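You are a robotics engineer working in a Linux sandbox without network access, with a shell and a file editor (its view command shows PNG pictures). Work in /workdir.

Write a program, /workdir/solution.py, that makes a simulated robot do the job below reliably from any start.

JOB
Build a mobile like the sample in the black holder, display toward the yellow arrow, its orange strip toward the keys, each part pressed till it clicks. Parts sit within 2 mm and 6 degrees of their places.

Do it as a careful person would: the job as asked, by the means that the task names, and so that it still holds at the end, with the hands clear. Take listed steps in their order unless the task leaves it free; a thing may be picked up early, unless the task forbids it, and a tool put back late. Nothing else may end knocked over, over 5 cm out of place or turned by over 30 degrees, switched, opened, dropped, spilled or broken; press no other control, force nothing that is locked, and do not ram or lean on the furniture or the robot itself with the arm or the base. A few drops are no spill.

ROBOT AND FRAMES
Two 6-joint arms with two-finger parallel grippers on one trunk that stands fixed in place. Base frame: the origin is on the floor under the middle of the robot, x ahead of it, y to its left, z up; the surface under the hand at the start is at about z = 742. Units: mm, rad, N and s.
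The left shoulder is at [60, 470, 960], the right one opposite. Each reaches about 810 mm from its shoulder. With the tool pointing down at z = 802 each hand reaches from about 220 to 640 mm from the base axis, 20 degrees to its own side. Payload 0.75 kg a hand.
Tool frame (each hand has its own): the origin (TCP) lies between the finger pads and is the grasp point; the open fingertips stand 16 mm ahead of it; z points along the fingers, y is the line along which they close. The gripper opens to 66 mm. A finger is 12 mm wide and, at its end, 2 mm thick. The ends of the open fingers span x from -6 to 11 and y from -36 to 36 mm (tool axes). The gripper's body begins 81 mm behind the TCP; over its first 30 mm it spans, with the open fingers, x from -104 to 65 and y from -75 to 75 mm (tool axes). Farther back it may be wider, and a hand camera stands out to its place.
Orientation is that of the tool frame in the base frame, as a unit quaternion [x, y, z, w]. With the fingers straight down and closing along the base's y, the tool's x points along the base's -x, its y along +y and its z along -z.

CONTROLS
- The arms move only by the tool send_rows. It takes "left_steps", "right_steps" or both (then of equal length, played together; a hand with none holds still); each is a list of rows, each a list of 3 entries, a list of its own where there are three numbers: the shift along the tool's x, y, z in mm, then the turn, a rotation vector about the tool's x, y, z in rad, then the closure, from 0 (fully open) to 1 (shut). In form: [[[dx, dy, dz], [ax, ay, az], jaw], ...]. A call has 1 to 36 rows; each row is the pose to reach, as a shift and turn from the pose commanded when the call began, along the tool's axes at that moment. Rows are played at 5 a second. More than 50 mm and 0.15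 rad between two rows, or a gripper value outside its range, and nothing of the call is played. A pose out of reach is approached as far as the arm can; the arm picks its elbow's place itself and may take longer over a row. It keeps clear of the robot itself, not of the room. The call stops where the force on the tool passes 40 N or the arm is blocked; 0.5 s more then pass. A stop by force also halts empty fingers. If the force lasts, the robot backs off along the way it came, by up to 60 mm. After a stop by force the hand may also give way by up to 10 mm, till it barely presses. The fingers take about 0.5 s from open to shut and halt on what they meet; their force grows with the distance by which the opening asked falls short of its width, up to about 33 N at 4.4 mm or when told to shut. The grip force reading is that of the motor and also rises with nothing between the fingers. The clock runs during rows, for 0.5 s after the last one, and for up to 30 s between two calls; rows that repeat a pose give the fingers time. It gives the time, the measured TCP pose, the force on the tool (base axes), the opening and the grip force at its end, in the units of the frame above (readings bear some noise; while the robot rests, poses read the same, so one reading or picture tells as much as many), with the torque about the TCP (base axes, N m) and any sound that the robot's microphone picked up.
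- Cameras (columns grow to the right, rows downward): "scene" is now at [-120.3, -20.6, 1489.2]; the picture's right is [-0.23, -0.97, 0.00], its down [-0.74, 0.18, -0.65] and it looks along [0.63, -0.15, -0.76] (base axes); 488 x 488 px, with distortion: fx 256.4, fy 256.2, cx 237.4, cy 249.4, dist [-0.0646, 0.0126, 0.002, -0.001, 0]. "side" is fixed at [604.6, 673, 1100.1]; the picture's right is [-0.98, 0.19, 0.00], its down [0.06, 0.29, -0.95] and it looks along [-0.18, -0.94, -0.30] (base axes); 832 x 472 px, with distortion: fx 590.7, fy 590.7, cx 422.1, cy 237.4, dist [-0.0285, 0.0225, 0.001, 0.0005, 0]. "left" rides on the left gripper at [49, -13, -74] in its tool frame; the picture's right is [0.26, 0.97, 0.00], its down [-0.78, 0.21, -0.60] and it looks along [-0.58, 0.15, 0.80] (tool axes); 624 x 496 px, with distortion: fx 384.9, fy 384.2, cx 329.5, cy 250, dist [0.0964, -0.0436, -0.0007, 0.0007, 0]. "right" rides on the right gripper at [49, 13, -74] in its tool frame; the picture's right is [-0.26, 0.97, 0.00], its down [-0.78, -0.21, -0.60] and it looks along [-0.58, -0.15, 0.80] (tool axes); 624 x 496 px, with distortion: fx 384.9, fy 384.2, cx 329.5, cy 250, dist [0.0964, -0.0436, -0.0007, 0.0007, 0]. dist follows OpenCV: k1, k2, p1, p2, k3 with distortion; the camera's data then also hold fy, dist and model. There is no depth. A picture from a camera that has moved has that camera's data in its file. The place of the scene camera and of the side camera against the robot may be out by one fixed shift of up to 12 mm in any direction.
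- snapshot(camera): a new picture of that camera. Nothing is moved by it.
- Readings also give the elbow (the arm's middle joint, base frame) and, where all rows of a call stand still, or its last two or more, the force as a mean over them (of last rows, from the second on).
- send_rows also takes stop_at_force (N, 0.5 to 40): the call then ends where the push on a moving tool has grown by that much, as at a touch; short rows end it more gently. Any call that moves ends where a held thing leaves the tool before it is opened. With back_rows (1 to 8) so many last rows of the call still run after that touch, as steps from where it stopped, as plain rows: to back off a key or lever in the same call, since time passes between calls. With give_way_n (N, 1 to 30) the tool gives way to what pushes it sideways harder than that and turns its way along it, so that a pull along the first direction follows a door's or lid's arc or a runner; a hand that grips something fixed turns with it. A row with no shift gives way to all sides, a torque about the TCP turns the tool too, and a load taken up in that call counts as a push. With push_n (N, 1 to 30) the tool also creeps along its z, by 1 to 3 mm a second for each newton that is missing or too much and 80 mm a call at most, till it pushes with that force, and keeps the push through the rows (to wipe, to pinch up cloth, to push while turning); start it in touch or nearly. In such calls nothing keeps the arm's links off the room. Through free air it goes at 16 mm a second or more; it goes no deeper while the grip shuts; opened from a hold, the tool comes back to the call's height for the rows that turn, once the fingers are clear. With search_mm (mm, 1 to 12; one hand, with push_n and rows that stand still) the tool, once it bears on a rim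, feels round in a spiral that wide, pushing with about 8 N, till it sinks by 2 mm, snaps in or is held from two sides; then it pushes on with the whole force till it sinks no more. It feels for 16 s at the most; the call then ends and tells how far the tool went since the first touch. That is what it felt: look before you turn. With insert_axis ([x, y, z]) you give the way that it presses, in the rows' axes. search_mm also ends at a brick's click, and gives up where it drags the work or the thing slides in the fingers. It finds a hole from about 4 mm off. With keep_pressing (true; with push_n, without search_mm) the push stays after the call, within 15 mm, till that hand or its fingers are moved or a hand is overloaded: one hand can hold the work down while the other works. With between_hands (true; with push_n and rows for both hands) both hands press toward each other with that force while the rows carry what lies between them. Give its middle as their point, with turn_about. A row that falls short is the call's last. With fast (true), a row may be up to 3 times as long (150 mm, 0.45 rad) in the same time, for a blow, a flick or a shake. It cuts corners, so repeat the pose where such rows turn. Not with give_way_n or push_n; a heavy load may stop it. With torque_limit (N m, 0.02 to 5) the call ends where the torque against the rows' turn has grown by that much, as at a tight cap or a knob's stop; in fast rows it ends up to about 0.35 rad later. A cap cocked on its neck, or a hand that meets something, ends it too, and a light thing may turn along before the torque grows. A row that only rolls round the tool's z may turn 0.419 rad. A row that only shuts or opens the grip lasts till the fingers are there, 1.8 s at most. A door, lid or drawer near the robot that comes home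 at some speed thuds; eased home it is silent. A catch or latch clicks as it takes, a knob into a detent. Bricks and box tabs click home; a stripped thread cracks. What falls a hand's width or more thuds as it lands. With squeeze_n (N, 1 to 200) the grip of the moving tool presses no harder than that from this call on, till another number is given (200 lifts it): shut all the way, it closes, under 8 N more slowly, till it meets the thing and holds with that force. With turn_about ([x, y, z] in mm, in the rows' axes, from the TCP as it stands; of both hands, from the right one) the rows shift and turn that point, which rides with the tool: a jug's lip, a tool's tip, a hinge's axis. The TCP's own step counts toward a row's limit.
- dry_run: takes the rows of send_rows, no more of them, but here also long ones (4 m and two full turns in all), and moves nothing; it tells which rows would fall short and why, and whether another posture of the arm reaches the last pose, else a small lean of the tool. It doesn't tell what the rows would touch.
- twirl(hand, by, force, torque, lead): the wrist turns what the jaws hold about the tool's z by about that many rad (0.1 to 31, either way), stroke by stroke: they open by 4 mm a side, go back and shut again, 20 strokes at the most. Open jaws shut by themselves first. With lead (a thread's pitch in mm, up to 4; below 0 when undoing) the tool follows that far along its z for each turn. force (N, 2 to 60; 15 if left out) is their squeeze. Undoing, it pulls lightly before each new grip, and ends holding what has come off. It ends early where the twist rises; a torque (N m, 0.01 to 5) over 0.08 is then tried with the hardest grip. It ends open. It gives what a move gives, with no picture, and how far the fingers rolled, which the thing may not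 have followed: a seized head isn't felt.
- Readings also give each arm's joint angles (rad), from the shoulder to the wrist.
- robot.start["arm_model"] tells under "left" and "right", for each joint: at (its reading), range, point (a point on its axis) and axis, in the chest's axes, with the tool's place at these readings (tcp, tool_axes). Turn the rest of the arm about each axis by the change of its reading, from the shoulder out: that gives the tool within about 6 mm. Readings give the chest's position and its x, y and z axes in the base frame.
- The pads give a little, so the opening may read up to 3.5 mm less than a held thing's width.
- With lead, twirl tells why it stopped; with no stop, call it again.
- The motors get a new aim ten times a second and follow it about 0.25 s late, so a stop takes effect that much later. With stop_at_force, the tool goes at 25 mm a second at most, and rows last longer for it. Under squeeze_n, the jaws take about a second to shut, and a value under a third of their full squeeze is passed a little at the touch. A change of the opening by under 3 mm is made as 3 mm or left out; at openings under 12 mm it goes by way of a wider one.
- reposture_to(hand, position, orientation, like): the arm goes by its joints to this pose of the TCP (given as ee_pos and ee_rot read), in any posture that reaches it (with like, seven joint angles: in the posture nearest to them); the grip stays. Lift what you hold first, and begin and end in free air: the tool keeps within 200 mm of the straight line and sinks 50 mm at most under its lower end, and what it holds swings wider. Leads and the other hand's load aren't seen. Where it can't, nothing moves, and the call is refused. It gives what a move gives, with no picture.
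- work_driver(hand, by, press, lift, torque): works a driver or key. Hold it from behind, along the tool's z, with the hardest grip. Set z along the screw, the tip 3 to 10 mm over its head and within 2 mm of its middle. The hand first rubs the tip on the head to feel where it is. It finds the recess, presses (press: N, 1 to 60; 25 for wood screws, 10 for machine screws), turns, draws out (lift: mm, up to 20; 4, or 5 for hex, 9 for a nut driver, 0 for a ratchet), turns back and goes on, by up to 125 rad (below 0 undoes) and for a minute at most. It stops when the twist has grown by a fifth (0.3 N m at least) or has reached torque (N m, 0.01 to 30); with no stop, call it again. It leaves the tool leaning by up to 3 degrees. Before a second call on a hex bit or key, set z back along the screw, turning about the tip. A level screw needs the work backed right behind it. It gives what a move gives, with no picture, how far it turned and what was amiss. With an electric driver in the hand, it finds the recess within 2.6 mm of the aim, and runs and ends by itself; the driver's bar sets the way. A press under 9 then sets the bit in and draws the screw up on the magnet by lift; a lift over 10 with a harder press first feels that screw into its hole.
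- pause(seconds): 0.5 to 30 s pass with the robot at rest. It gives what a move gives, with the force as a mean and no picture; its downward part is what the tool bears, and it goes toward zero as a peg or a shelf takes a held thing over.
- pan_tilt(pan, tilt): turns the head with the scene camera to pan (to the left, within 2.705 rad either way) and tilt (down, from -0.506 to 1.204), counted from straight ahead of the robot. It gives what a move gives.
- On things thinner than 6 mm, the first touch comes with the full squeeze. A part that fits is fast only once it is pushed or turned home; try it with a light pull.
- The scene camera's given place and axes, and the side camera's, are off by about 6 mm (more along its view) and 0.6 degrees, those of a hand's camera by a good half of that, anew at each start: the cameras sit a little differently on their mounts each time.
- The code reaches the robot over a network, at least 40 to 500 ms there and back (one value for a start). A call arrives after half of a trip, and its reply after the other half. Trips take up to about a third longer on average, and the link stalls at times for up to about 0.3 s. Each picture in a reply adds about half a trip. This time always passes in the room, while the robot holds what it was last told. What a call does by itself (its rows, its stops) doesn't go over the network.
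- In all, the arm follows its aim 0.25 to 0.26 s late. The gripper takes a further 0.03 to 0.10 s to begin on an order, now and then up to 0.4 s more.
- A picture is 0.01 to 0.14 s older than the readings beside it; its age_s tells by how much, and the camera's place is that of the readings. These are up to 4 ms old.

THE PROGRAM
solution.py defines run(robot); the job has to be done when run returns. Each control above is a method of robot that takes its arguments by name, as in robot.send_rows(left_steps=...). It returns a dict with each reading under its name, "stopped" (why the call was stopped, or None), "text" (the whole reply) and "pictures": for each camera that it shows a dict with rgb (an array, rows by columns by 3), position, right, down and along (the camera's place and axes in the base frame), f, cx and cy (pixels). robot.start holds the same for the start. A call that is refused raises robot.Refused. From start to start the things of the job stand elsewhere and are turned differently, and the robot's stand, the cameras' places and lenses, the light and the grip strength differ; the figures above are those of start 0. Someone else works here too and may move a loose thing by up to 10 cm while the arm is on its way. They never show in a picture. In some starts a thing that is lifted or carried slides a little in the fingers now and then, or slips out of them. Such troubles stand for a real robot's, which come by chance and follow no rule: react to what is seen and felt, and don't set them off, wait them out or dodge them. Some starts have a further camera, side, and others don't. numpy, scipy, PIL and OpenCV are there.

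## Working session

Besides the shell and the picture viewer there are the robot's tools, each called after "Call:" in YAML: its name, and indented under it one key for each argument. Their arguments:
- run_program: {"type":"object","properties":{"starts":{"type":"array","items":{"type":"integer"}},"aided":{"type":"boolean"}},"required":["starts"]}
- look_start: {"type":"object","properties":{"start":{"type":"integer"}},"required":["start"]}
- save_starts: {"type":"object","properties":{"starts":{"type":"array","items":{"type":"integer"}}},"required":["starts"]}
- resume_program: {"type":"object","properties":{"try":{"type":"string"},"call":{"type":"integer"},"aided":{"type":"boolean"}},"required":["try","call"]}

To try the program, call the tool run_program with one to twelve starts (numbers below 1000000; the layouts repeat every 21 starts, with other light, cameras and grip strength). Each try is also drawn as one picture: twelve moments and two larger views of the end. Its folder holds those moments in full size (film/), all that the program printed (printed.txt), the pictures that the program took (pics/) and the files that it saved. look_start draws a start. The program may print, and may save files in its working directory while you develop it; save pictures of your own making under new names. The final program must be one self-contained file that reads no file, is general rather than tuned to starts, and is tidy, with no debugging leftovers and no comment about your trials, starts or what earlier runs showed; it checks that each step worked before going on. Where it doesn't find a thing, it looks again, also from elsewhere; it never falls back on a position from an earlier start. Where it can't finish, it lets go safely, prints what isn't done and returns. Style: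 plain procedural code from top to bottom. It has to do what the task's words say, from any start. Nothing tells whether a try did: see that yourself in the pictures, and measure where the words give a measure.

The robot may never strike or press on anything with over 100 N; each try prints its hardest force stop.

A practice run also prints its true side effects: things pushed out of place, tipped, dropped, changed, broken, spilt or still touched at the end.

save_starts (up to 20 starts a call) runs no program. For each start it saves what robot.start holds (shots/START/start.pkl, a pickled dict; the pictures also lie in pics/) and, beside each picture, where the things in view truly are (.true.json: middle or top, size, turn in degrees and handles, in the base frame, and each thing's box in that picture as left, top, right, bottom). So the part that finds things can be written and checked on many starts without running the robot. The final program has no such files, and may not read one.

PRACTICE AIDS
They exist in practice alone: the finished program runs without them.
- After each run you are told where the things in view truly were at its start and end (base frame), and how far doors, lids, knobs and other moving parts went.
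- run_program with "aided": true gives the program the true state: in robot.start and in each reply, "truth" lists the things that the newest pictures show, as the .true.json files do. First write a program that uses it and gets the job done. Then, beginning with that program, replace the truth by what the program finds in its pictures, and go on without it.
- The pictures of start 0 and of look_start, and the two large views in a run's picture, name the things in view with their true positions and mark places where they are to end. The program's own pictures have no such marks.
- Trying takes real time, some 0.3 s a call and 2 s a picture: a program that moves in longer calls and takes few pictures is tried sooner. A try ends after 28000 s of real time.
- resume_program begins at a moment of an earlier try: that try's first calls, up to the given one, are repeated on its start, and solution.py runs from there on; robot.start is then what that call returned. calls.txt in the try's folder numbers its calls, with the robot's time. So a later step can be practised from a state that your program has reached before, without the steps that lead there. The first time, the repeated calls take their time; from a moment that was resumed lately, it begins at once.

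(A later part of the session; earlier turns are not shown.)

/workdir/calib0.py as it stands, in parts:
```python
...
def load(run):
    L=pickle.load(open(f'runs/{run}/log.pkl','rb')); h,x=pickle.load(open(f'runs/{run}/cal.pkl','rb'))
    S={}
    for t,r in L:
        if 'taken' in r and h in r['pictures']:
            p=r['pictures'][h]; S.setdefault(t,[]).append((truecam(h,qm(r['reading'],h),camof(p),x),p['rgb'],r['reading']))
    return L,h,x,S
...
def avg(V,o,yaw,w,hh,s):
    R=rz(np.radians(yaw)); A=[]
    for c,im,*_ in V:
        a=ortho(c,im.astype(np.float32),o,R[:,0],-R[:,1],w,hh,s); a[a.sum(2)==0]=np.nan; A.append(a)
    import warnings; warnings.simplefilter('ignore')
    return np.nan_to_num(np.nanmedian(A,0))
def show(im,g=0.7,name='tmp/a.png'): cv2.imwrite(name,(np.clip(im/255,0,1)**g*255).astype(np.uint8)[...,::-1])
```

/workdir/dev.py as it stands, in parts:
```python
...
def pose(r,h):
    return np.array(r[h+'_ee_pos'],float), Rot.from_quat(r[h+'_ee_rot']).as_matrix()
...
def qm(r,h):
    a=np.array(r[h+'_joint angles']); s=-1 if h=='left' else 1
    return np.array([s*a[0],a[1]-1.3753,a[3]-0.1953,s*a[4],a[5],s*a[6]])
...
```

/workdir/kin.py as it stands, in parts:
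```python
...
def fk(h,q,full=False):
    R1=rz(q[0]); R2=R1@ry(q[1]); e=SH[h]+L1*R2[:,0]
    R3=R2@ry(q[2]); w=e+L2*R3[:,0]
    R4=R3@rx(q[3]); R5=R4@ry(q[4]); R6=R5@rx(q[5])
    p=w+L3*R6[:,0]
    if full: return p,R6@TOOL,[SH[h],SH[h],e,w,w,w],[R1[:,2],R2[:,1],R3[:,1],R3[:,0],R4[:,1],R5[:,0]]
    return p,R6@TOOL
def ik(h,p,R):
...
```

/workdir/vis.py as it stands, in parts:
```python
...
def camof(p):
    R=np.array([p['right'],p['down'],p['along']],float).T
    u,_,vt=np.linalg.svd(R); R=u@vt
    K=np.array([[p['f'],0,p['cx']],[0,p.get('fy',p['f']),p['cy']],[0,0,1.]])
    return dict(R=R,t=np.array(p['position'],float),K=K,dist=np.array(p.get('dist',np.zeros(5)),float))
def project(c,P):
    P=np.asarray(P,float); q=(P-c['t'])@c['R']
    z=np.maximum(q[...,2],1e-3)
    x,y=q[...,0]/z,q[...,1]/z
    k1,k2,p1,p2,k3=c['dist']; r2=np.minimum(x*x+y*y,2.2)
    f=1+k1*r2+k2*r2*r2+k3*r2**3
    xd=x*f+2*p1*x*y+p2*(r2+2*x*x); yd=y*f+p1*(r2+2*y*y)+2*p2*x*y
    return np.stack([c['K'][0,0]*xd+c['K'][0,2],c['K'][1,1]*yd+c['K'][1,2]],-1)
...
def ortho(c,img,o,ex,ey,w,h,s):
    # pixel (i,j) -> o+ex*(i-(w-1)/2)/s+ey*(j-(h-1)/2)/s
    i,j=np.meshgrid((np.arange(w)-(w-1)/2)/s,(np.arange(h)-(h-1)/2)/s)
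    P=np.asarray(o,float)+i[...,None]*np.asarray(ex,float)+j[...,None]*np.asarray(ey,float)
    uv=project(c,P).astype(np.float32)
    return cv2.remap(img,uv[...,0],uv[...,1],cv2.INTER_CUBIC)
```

View /workdir/tmp/a.png

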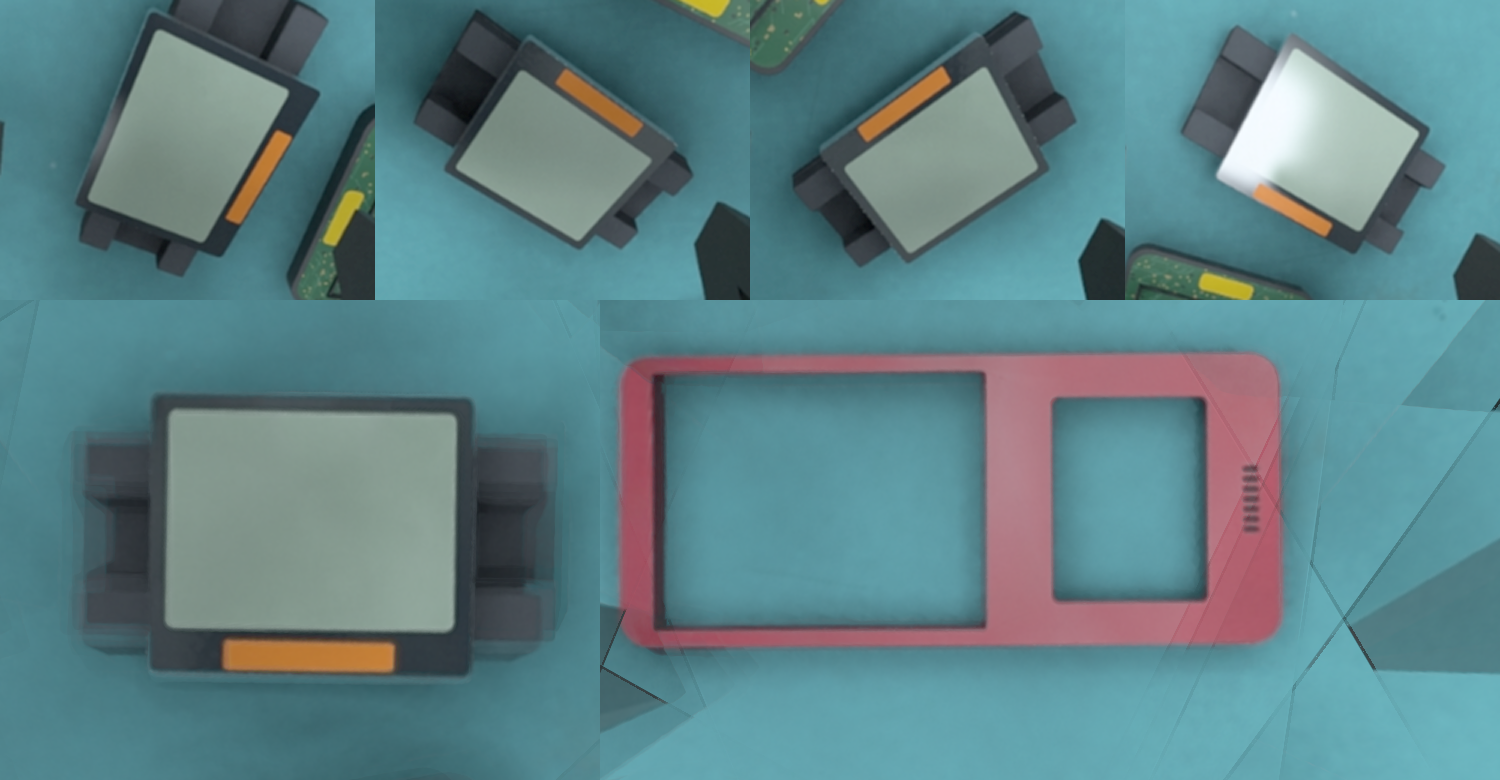

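```bash
cd /workdir
python3 -c "
from calib0 import *
L,h,x,S=load('009_start13')
T={t['name']:t for t in L[0][1]['truth']}
ims=[]
for n,V in S.items():
    if 'keycap' in n:
        o=np.array(T[n]['centre'])+[1,3,2.5]; R=rz(np.radians(T[n]['yaw']))
        ims.append(np.vstack([ortho(c,im,o,R[:,0],-R[:,1],176,140,7) for c,im,_ in V[:2]]))
print(len(ims))
while len(ims)<14: ims.append(ims[0]*0)
L,h,x,S=load('009_start10')
f=np.hstack([cv2.resize(S['finger'][k][1][100:260,150:500],(616,282),interpolation=cv2.INTER_CUBIC) for k in (0,3)])
f=(np.clip(f/255,0,1)**0.6*255)
show(np.vstack([np.hstack(ims[:7]),np.hstack(ims[7:]),f]),1)
"
```

```text
14
```

View /workdir/tmp/a.png

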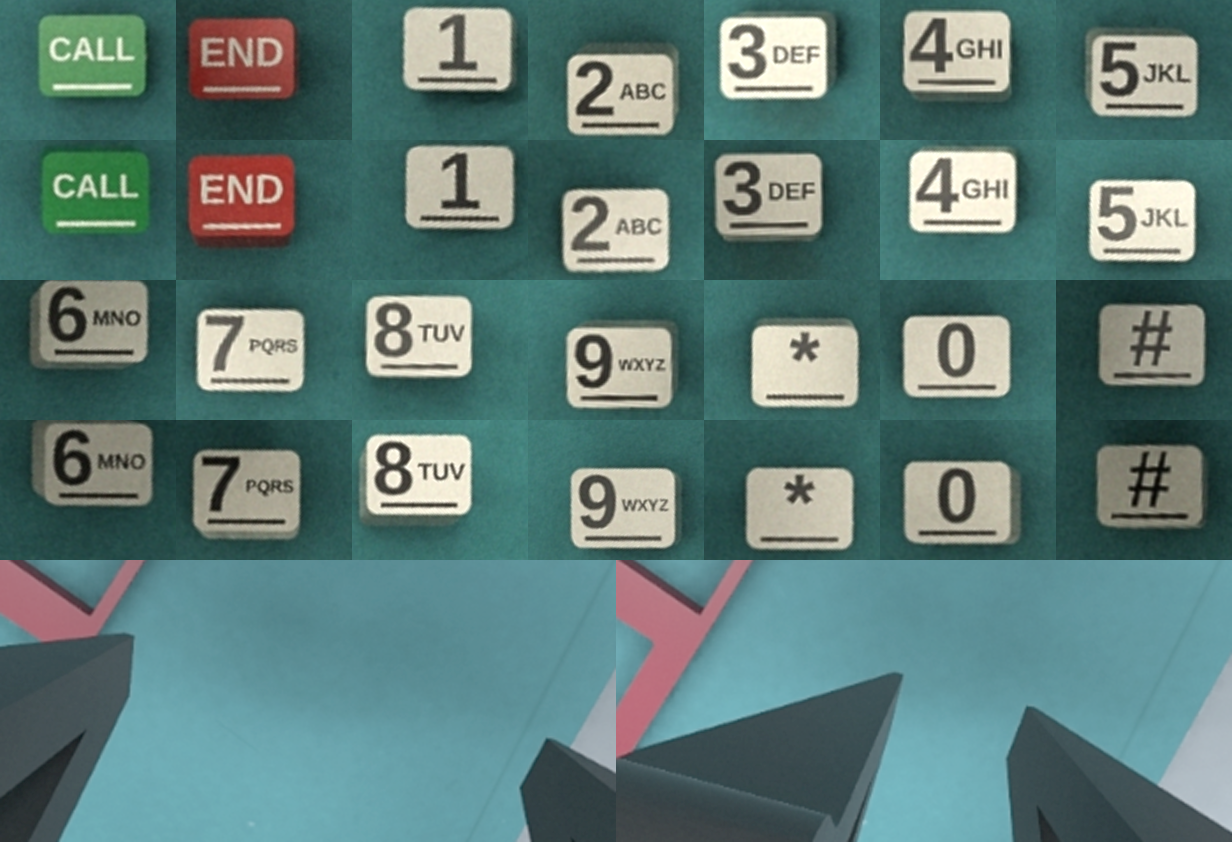

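```bash
cd /workdir
python3 -c "
from calib0 import *
from dev import *
np.set_printoptions(precision=4)
import glob
rows=[]
for d in ['006_start0','006_start13','009_start10','009_start13']:
  L=pickle.load(open(f'runs/{d}/log.pkl','rb'))
  for h in ('left','right'):
    A=[]
    for t,r in L:
      if 'taken' in r and h in r['pictures']:
        c=camof(r['pictures'][h]); p,R=pose(r['reading'],h); A.append(np.r_[(c['t']-p)@R,Rot.from_matrix(R.T@c['R']).as_rotvec()])
    if A: print(d,h,np.mean(A,0),np.std(A,0))
    prev=None; D=[]
    for t,r in L:
      if t=='go' and 'left_ee_pos' in r:
        q=qm(r,h); qc=ik(h,*r['cmd'][h])[0]
        if prev is not None and abs(q-prev).max()>0.01:
          p,R,O,Ax=fk(h,q,True)
          ms=[(0.8,(O[1]+O[2])/2,1),(0.7,(O[2]+O[3])/2,2),(0.9,O[3]+R[:,2]*70,5)]
          tau=np.array([sum(m*np.cross(x-O[j],[0,0,-9.81e-3])@Ax[j] for m,x,k in ms if k>=j) for j in range(6)])
          D.append((q-qc,np.where(abs(q-prev)>0.01,np.sign(q-prev),np.nan),tau))
        prev=q
    if len(D)>10:
      D=np.array(D)
      for j in range(6):
        k=~np.isnan(D[:,1,j]); y=D[k,0,j]*1000; X=np.c_[np.ones(k.sum()),D[k,1,j],D[k,2,j],D[k,2,j]*D[k,1,j]]
        if j in (0,5,3,4): X=X[:,:3]
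        if j in (1,2): X=X[:,1:]
        b=np.linalg.lstsq(X,y,rcond=1e-6)[0]; print('   j',j,b.round(1),'res',(y-X@b).std().round(1),'tau',D[k,2,j].min().round(2),D[k,2,j].max().round(2))
L=pickle.load(open('runs/008_start0/log.pkl','rb'))
print([r['stopped'] for t,r in L if r.get('stopped')][0])
print(sorted(set(np.round(np.abs(np.diff([r['left_joint angles'][1] for t,r in L if 'left_ee_pos' in r])),4)))[:12])
"
```

```text
006_start0 left [ 48.5961 -12.7996 -73.7609  -0.5436  -0.4184   1.263 ] [0.3192 0.274  0.3944 0.0021 0.0022 0.0019]
   j 0 [-0.5 -3.2  0. ] res 2.0 tau 0.0 0.0
   j 1 [-12.8   2.6  -0.2] res 3.2 tau 5.56 9.23
   j 2 [-47.2   3.5  10.9] res 5.8 tau 2.74 3.54
   j 3 [ 0.7 -5.3 -1.8] res 4.3 tau -0.21 0.29
   j 4 [ 0.2 -5.   2.6] res 5.1 tau -0.25 0.16
   j 5 [-0.8 -7.6 -0. ] res 5.1 tau -0.0 0.0
006_start13 right [ 48.9479  13.0205 -74.2682  -0.4478  -0.583    1.7599] [0.4619 0.4183 0.3577 0.0022 0.0022 0.0017]
   j 0 [ 0.4 -4.1  0. ] res 2.2 tau 0.0 0.0
   j 1 [-9.6  2.5 -0.6] res 2.7 tau 5.05 8.85
   j 2 [-28.2   3.5   5.7] res 4.7 tau 2.64 3.34
   j 3 [-0.3 -4.9  9.1] res 2.7 tau -0.24 0.21
   j 4 [-0.5 -3.9 13.9] res 3.8 tau -0.33 0.21
   j 5 [-0.3 -8.5  0. ] res 2.6 tau -0.0 0.0
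009_start10 left [ 47.8085 -12.6436 -72.7306  -0.543   -0.4182   1.2637] [0.2063 0.1885 0.1688 0.0014 0.0016 0.0009]
   j 0 [-0.1 -2.8  0. ] res 2.1 tau 0.0 0.0
   j 1 [-6.6  2.5 -0.9] res 4.4 tau 5.24 9.49
   j 2 [-1.4  3.9 -2.4] res 7.9 tau 1.87 3.83
   j 3 [ 0.4 -3.8  5.3] res 4.8 tau -0.28 0.27
   j 4 [-1.9 -2.9  4. ] res 5.0 tau -0.31 0.23
   j 5 [ 1.6 -6.6 -0. ] res 4.7 tau -0.0 0.0
009_start13 right [ 48.6815  12.8383 -74.3601  -0.4485  -0.5823   1.7602] [0.3473 0.3829 0.2028 0.0013 0.0014 0.0008]
   j 0 [ 0.4 -4.1  0. ] res 2.1 tau 0.0 0.0
   j 1 [-6.4  2.4 -0.8] res 5.8 tau 4.21 9.6
   j 2 [-9.3  3.   0.8] res 6.4 tau 1.85 3.76
   j 3 [-0.4 -3.5  7.2] res 3.0 tau -0.25 0.27
   j 4 [ 1.7 -1.7 10.8] res 4.3 tau -0.33 0.26
   j 5 [-0.5 -7.1 -0. ] res 4.4 tau -0.0 0.0
stopped in row 1 (left hand): the force on the tool passed its limit at 44 N (the readings are from after the stop); the commanded pose is now the measured one
[np.float64(0.0), np.float64(0.001), np.float64(0.002), np.float64(0.003), np.float64(0.005), np.float64(0.006), np.float64(0.007), np.float64(0.008), np.float64(0.009), np.float64(0.01), np.float64(0.011), np.float64(0.012)]
```

```bash
cd /workdir; python3 -c "
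from calib0 import *
L,h,x,S=load('009_start10')
V=S['holder']
a=avg(V,[479,-31.5,750],-90.5,501,901,5)
crops=[]
for c,im,_ in (V[1],V[7],V[12]):
    u=project(c,[413,-31.5,752]); crops.append(cv2.resize(cv2.getRectSubPix(im,(250,150),(float(u[0]),float(u[1]))),(500,300),interpolation=cv2.INTER_CUBIC))
b=np.vstack(crops+[np.zeros((1,500,3))])
show(np.hstack([a,b]),0.55)
"
```

```text
(no output)
```

View /workdir/tmp/a.png

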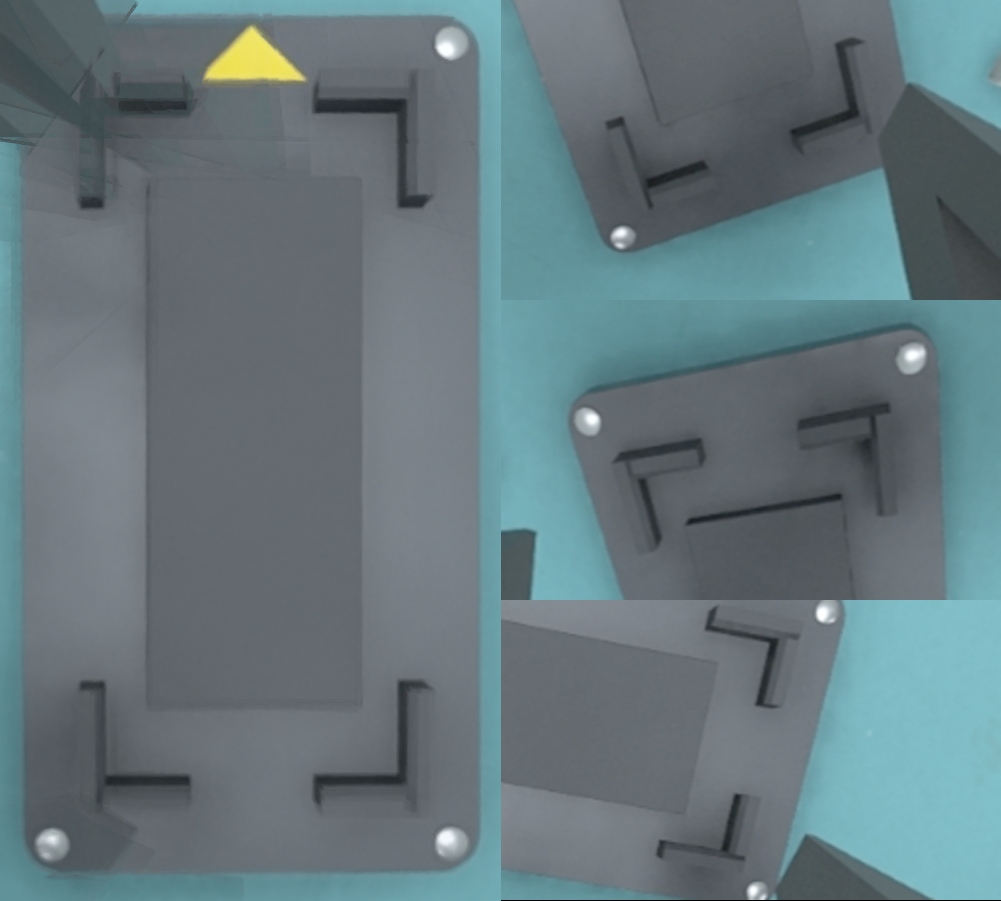

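```bash
cd /workdir && ls && cat kin.py && cat dev.py && cat vis.py
```

```text
__pycache__
ba.py
bodyfit.py
calib0.py
dev.py
errfit.py
kin.py
pics
plot.py
refit.py
runs
shots
solution.py
start0
tmp
vis.py
import numpy as np
from scipy.spatial.transform import Rotation as Rot
L1,L2,L3=305.85,300.0,199.75
SH={'left':np.array([60.,470,960]),'right':np.array([60.,-470,960])}
def rx(a): c,s=np.cos(a),np.sin(a); return np.array([[1,0,0],[0,c,-s],[0,s,c]])
def ry(a): c,s=np.cos(a),np.sin(a); return np.array([[c,0,s],[0,1,0],[-s,0,c]])
def rz(a): c,s=np.cos(a),np.sin(a); return np.array([[c,-s,0],[s,c,0],[0,0,1]])
TOOL=np.array([[0,0,1.],[0,1,0],[-1,0,0]])   # tool axes in the last link (x along the fingers)
# q = waist, upper-arm pitch (down +), bend, forearm roll, wrist pitch, roll
def fk(h,q,full=False):
    R1=rz(q[0]); R2=R1@ry(q[1]); e=SH[h]+L1*R2[:,0]
    R3=R2@ry(q[2]); w=e+L2*R3[:,0]
    R4=R3@rx(q[3]); R5=R4@ry(q[4]); R6=R5@rx(q[5])
    p=w+L3*R6[:,0]
    if full: return p,R6@TOOL,[SH[h],SH[h],e,w,w,w],[R1[:,2],R2[:,1],R3[:,1],R3[:,0],R4[:,1],R5[:,0]]
    return p,R6@TOOL
def ik(h,p,R):
    w=p-L3*R[:,2]-SH[h]; d=np.linalg.norm(w)
    c=(d*d-L1*L1-L2*L2)/(2*L1*L2)
    b=np.arccos(np.clip(c,-1,1))
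    q0=np.arctan2(w[1],w[0])
    q1=-np.arctan2(w[2],np.hypot(w[0],w[1]))-np.arctan2(L2*np.sin(b),L1+L2*np.cos(b))
    M=(rz(q0)@ry(q1+b)).T@R@TOOL.T
    q4=np.arccos(np.clip(M[0,0],-1,1)); q3=np.arctan2(M[1,0],-M[2,0]); q5=np.arctan2(M[0,1],M[0,2])
    return np.array([q0,q1,b,q3,q4,q5]),d
def lean_pose(az,lean):
    """tool x points horizontally toward az when lean=0; lean>0 tips the fingers toward +x (camera on top)"""
    return rz(az)@ry(-lean)@np.diag([1.,-1,-1])
import numpy as np, pickle, time
from scipy.spatial.transform import Rotation as Rot
from kin import *
LOG=[]
class W:
    cmd={}; jaw={'left':0.,'right':0.}
def pose(r,h):
    return np.array(r[h+'_ee_pos'],float), Rot.from_quat(r[h+'_ee_rot']).as_matrix()
def rec(tag,r):
    if 'left_ee_pos' in r: W.r=r
    else: r['reading']={k:v for k,v in W.r.items() if k not in('pictures','truth')}
    r['cmd']=dict(W.cmd)
    LOG.append((tag,r))
    return r
def rv(R): return Rot.from_matrix(R).as_rotvec()
def send(robot,h,poses,jaw=None,tag='go',quiet=False,**kw):
    if jaw is not None: W.jaw[h]=jaw
    p0,R0=W.cmd[h]
    rows=[[(R0.T@(p-p0)).tolist(),rv(R0.T@R).tolist(),W.jaw[h]] for p,R in poses]
    t=time.time()
    W.cmd[h]=poses[-1]
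    r=rec(tag,robot.send_rows(**{h+'_steps':rows},**kw))
    p,R=poses[-1]
    p1,R1=pose(r,h)
    if not quiet: print(tag,'n',len(rows),'err',np.round(p1-p,1),np.round(np.degrees(rv(R1@R.T)),2),'F',r[h+'_ft_force'],'w',r[h+'_width'],r['stopped'],'%.1fs'%(time.time()-t),r['clock'])
    return r
def path(h,a,b,step=40,astep=0.13):
    qa,_=ik(h,*a); qb,_=ik(h,*b)
    n=1
    while True:
        P=[a]+[fk(h,qa+(qb-qa)*k/n) for k in range(1,n)]+[b]
        if all(np.linalg.norm(u[0]-v[0])<step and np.linalg.norm(rv(u[1].T@v[1]))<astep for u,v in zip(P,P[1:])): return P[1:]
        n+=1
def go(robot,h,p,R,jaw=None,tag='go',hold=0,**kw):
    P=path(h,W.cmd[h],(np.array(p,float),R))
    P=P+[P[-1]]*hold
    for i in range(0,len(P),20):
        r=send(robot,h,P[i:i+20],jaw,tag,**kw)
    return r
def line(robot,h,d,n=1,jaw=None,tag='line',hold=0,**kw):
    p,R=W.cmd[h]
    P=[(p+np.array(d,float)*k/n,R) for k in range(1,n+1)]
    return send(robot,h,P+[P[-1]]*hold,jaw,tag,**kw)
def anchor(robot,h):
    p,R=pose(W.r,h)
    W.cmd[h]=(p,R)
    r=rec('anchor',robot.reposture_to(hand=h,position=p.tolist(),orientation=Rot.from_matrix(R).as_quat().tolist()))
    print('anchor',pose(r,h)[0]-p,r['clock'])
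def snap(robot,cam,tag='snap'):
    return rec(tag,robot.snapshot(camera=cam))
def save(name='log.pkl'):
    pickle.dump(LOG,open(name,'wb'))
def truth(r,name):
    return [t for t in r['truth'] if name in t['name']][0]
CAMP={'left':np.array([48.6,-12.9,-74.]),'right':np.array([48.6,12.9,-74.])}
CAMD={'left':np.array([-0.576,0.154,0.803]),'right':np.array([-0.576,-0.154,0.803])}
def ok(h,p,R,reach=598):
    q,d=ik(h,p,R)
    return d<reach and abs(q[5])<2.9 and abs(q[3])<1.6 and 0.3<q[4]<2.1
def qm(r,h):
    a=np.array(r[h+'_joint angles']); s=-1 if h=='left' else 1
    return np.array([s*a[0],a[1]-1.3753,a[3]-0.1953,s*a[4],a[5],s*a[6]])
def jac(h,q):
    p,R,O,A=fk(h,q,True)
    return np.array([np.r_[np.cross(a,p-o),a] for o,a in zip(O,A)]).T
def tau(r,h):
    J=jac(h,qm(r,h)); return J.T@np.r_[np.array(r[h+'_ft_force'])/1000,r[h+'_ft_torque']]
import numpy as np, cv2, pickle, json
def camof(p):
    R=np.array([p['right'],p['down'],p['along']],float).T
    u,_,vt=np.linalg.svd(R); R=u@vt
    K=np.array([[p['f'],0,p['cx']],[0,p.get('fy',p['f']),p['cy']],[0,0,1.]])
    return dict(R=R,t=np.array(p['position'],float),K=K,dist=np.array(p.get('dist',np.zeros(5)),float))
def project(c,P):
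    P=np.asarray(P,float); q=(P-c['t'])@c['R']
    z=np.maximum(q[...,2],1e-3)
    x,y=q[...,0]/z,q[...,1]/z
    k1,k2,p1,p2,k3=c['dist']; r2=np.minimum(x*x+y*y,2.2)
    f=1+k1*r2+k2*r2*r2+k3*r2**3
    xd=x*f+2*p1*x*y+p2*(r2+2*x*x); yd=y*f+p1*(r2+2*y*y)+2*p2*x*y
    return np.stack([c['K'][0,0]*xd+c['K'][0,2],c['K'][1,1]*yd+c['K'][1,2]],-1)
def rays(c,uv):
    uv=np.asarray(uv,float).reshape(-1,1,2)
    n=cv2.undistortPointsIter(uv,c['K'],c['dist'],None,None,(3,30,1e-9)).reshape(-1,2)
    return np.c_[n,np.ones(len(n))]@c['R'].T
def onplane(c,uv,z):
    d=rays(c,uv); return c['t']+d*((z-c['t'][2])/d[:,2])[:,None]
def ortho(c,img,o,ex,ey,w,h,s):
    # pixel (i,j) -> o+ex*(i-(w-1)/2)/s+ey*(j-(h-1)/2)/s
    i,j=np.meshgrid((np.arange(w)-(w-1)/2)/s,(np.arange(h)-(h-1)/2)/s)
    P=np.asarray(o,float)+i[...,None]*np.asarray(ex,float)+j[...,None]*np.asarray(ey,float)
    uv=project(c,P).astype(np.float32)
    return cv2.remap(img,uv[...,0],uv[...,1],cv2.INTER_CUBIC)
```

```bash
cd /workdir && cat calib0.py && cat solution.py && cat plot.py && ls runs shots shots/0 shots/0/pics
```

```text
# offline: calibrate from the body views of a run, give true cameras for all its pictures
from bodyfit import *
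import bodyfit, sys
from dev import qm, pose
np.set_printoptions(precision=2,suppress=True,linewidth=170)
E=lambda v:Rot.from_rotvec(v).as_matrix()
F=[('dome',[c*16.6,-13.0*r,0]) for r in range(5) for c in (-1,0,1) if (r,c)!=(0,0)]+[('nav',[0,0,6.6]),('orange',[0,16.45,.3]),('yellow',[0,60.95,0.05])]
P=np.array([f[1] for f in F],float)
def warp(h,q,x,R,t):
    p,Rt,O,A=fk(h,q,True)
    for j in range(5,-1,-1):
        M=E(A[j]*x[j]); R=M@R; t=O[j]+M@(t-O[j])
    return R,t
def truecam(h,q,c,x):
    Rt=fk(h,q)[1]; c=dict(c)
    c['R'],c['t']=warp(h,q,x,Rt@E(x[9:12])@Rt.T@c['R'],c['t']+Rt@x[6:9]*100)
    return c
def truetool(h,r,x):
    p,R=pose(r,h); R,p=warp(h,qm(r,h),x,R,p); return p,R
def calibrate(run,tag='body'):
    L=pickle.load(open(f'runs/{run}/log.pkl','rb'))
    T=[t for t in L[0][1]['truth'] if 'body' in t['name']][0]; B=np.array(T['centre'],float); yaw=T['yaw']
    V=[]
    for t,r in L:
        if t==tag and 'taken' in r:
            h,p=list(r['pictures'].items())[0]
            f=find(p,B,yaw,F)
            if f: f['q']=qm(r['reading'],h); V.append(f)
    def res(x):
        o=[]
        for f in V:
            K=list(f['obs'])
            o.append((project(truecam(h,f['q'],f['c'],x),B+x[12:15]*100+P[K]@rz(np.radians(yaw)+x[15]).T)-np.array([f['obs'][k] for k in K])).ravel())
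        return np.concatenate(o)
    w=np.r_[[5]*6,[5]*3,[100]*3,200,200,20,200]
    o=least_squares(lambda x:np.r_[res(x),x*w],np.zeros(16),loss='soft_l1'); x=o.x
    print(run,h,np.degrees(x[:6]),x[6:9]*100,np.degrees(x[9:12]),x[12:15]*100,np.degrees(x[15]),'rms',res(x).std())
    pickle.dump((h,x),open(f'runs/{run}/cal.pkl','wb'))
def load(run):
    L=pickle.load(open(f'runs/{run}/log.pkl','rb')); h,x=pickle.load(open(f'runs/{run}/cal.pkl','rb'))
    S={}
    for t,r in L:
        if 'taken' in r and h in r['pictures']:
            p=r['pictures'][h]; S.setdefault(t,[]).append((truecam(h,qm(r['reading'],h),camof(p),x),p['rgb'],r['reading']))
    return L,h,x,S
if __name__=='__main__': calibrate(sys.argv[1])
def avg(V,o,yaw,w,hh,s):
    R=rz(np.radians(yaw)); A=[]
    for c,im,*_ in V:
        a=ortho(c,im.astype(np.float32),o,R[:,0],-R[:,1],w,hh,s); a[a.sum(2)==0]=np.nan; A.append(a)
    import warnings; warnings.simplefilter('ignore')
    return np.nan_to_num(np.nanmedian(A,0))
def show(im,g=0.7,name='tmp/a.png'): cv2.imwrite(name,(np.clip(im/255,0,1)**g*255).astype(np.uint8)[...,::-1])
import sys
sys.path.insert(0,'/workdir')
from dev import *
np.set_printoptions(precision=2,suppress=True,linewidth=170)
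def views(h,B,n,rng,lo,hi,zmin=815,top=False):
    V=[]
    for k in range(20000):
        R=lean_pose(rng.uniform(-np.pi,np.pi),np.radians(rng.uniform(15 if top else -5,32)))@rx(np.radians(rng.uniform(-10,10)))
        d=CAMD[h]+np.array([0.2,0,0.15]); d/=np.linalg.norm(d)
        p=np.array(B)+rng.normal(0,3,3)-R@(CAMP[h]+d*rng.uniform(lo,hi))
        if ok(h,p,R) and p[2]>zmin and p[0]>270: V.append((p,R))
        if len(V)==n: break
    V.sort(key=lambda v:ik(h,*v)[0][5])
    return V
def visit(robot,h,V,tag):
    if abs(ik(h,*V[0])[0][5]-ik(h,*W.cmd[h])[0][5])>abs(ik(h,*V[-1])[0][5]-ik(h,*W.cmd[h])[0][5]): V=V[::-1]
    for p,R in V:
        if np.linalg.norm(p-W.cmd[h][0])>60 or np.linalg.norm(rv(R.T@W.cmd[h][1]))>0.7:
            line(robot,h,[0,0,30],quiet=True); go(robot,h,p+[0,0,30],R,quiet=True)
        go(robot,h,p,R,hold=2,quiet=True); snap(robot,h,tag)
def run(robot):
  try:
    rec('start',robot.start)
    rng=np.random.default_rng(1)
    anchor(robot,'left'); anchor(robot,'right')
    B=np.array(truth(robot.start,'body')['centre'])
    if B[1]>90:
        h='left'
        go(robot,'right',[300,-450,1000],lean_pose(np.pi,0),quiet=True)
        visit(robot,h,views(h,B,14,rng,150,220),'body')
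        visit(robot,h,views(h,[460,-35,750],16,rng,170,260,840),'holder')
        visit(robot,h,views(h,truth(robot.start,'display')['centre'],10,rng,125,160,805),'display')
        visit(robot,h,views(h,[480,205,745],10,rng,150,220),'cover')
        go(robot,h,[480,290,850],lean_pose(np.pi,0),quiet=True)
        for j in (0,0.25,0.5,0.7,0.8,1):
            send(robot,h,[W.cmd[h]]*4,jaw=j); snap(robot,h,'finger')
        for lean in (-30,-15,-7,0,7,15,30):
            R=lean_pose(np.pi*0.75,np.radians(lean))
            go(robot,h,np.array([430,320,765])-R[:,2]*16,R,jaw=0.8,quiet=True)
            for k in range(14):
                r=line(robot,h,[0,0,-2.5],quiet=True,tag='touch%d'%lean)
                if r['left_ft_force'][2]>7: break
            line(robot,h,[0,0,40],quiet=True)
    else:
        h='right'
        go(robot,'left',[300,450,1000],lean_pose(np.pi,0),quiet=True)
        visit(robot,h,views(h,B,12,rng,170,260),'body')
        for t in robot.start['truth']:
            if 'keycap' in t['name']:
                V=views(h,t['centre'],3,rng,125,140,790,True)
                if V: visit(robot,h,V,t['name'])
  finally: save()
import numpy as np, cv2
COL=[(200,0,0),(0,0,220),(0,150,0),(0,140,220),(160,0,160),(90,90,90)]
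def panel(series,title='',w=520,h=260,dots=False):
    im=np.full((h,w,3),255,np.uint8)
    X=np.concatenate([np.asarray(s[0],float) for s in series]); Y=np.concatenate([np.asarray(s[1],float) for s in series])
    x0,x1,y0,y1=X.min(),X.max()+1e-9,Y.min(),Y.max()+1e-9
    f=lambda x,y:(int(55+(x-x0)/(x1-x0)*(w-65)),int(h-20-(y-y0)/(y1-y0)*(h-40)))
    for y in np.linspace(y0,y1,5):
        cv2.line(im,f(x0,y),f(x1,y),(225,225,225)); cv2.putText(im,'%.4g'%y,(0,f(x0,y)[1]+4),0,0.38,(0,0,0))
    for x in np.linspace(x0,x1,5): cv2.putText(im,'%.4g'%x,(f(x,y0)[0]-22,h-4),0,0.38,(0,0,0))
    for k,(x,y) in enumerate(series):
        P=[f(a,b) for a,b in zip(x,y)]
        for p in P: cv2.circle(im,p,2,COL[k%6],-1)
        if not dots: cv2.polylines(im,[np.array(P)],False,COL[k%6])
    cv2.putText(im,title,(60,13),0,0.45,(0,0,0))
    return im
def grid(ims,n,name='tmp/a.png'):
    ims=list(ims)
    while len(ims)%n: ims.append(ims[0]*0)
    cv2.imwrite(name,np.vstack([np.hstack(ims[i:i+n]) for i in range(0,len(ims),n)]))
runs:
003_start11
004_start0
005_start0
006_start0
006_start13
007_start0
007_start1
008_start0
008_start1
009_start10
009_start13

shots:
0
1
10
11
12
13
14
15
16
17
18
19
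2
20
3
4
5
6
7
8
9

shots/0:
pics
start.pkl

shots/0/pics:
000_left.json
000_left.png
000_left.true.json
000_right.json
000_right.png
000_right.true.json
000_scene.json
000_scene.png
000_scene.true.json
000_side.json
000_side.png
000_side.true.json
```

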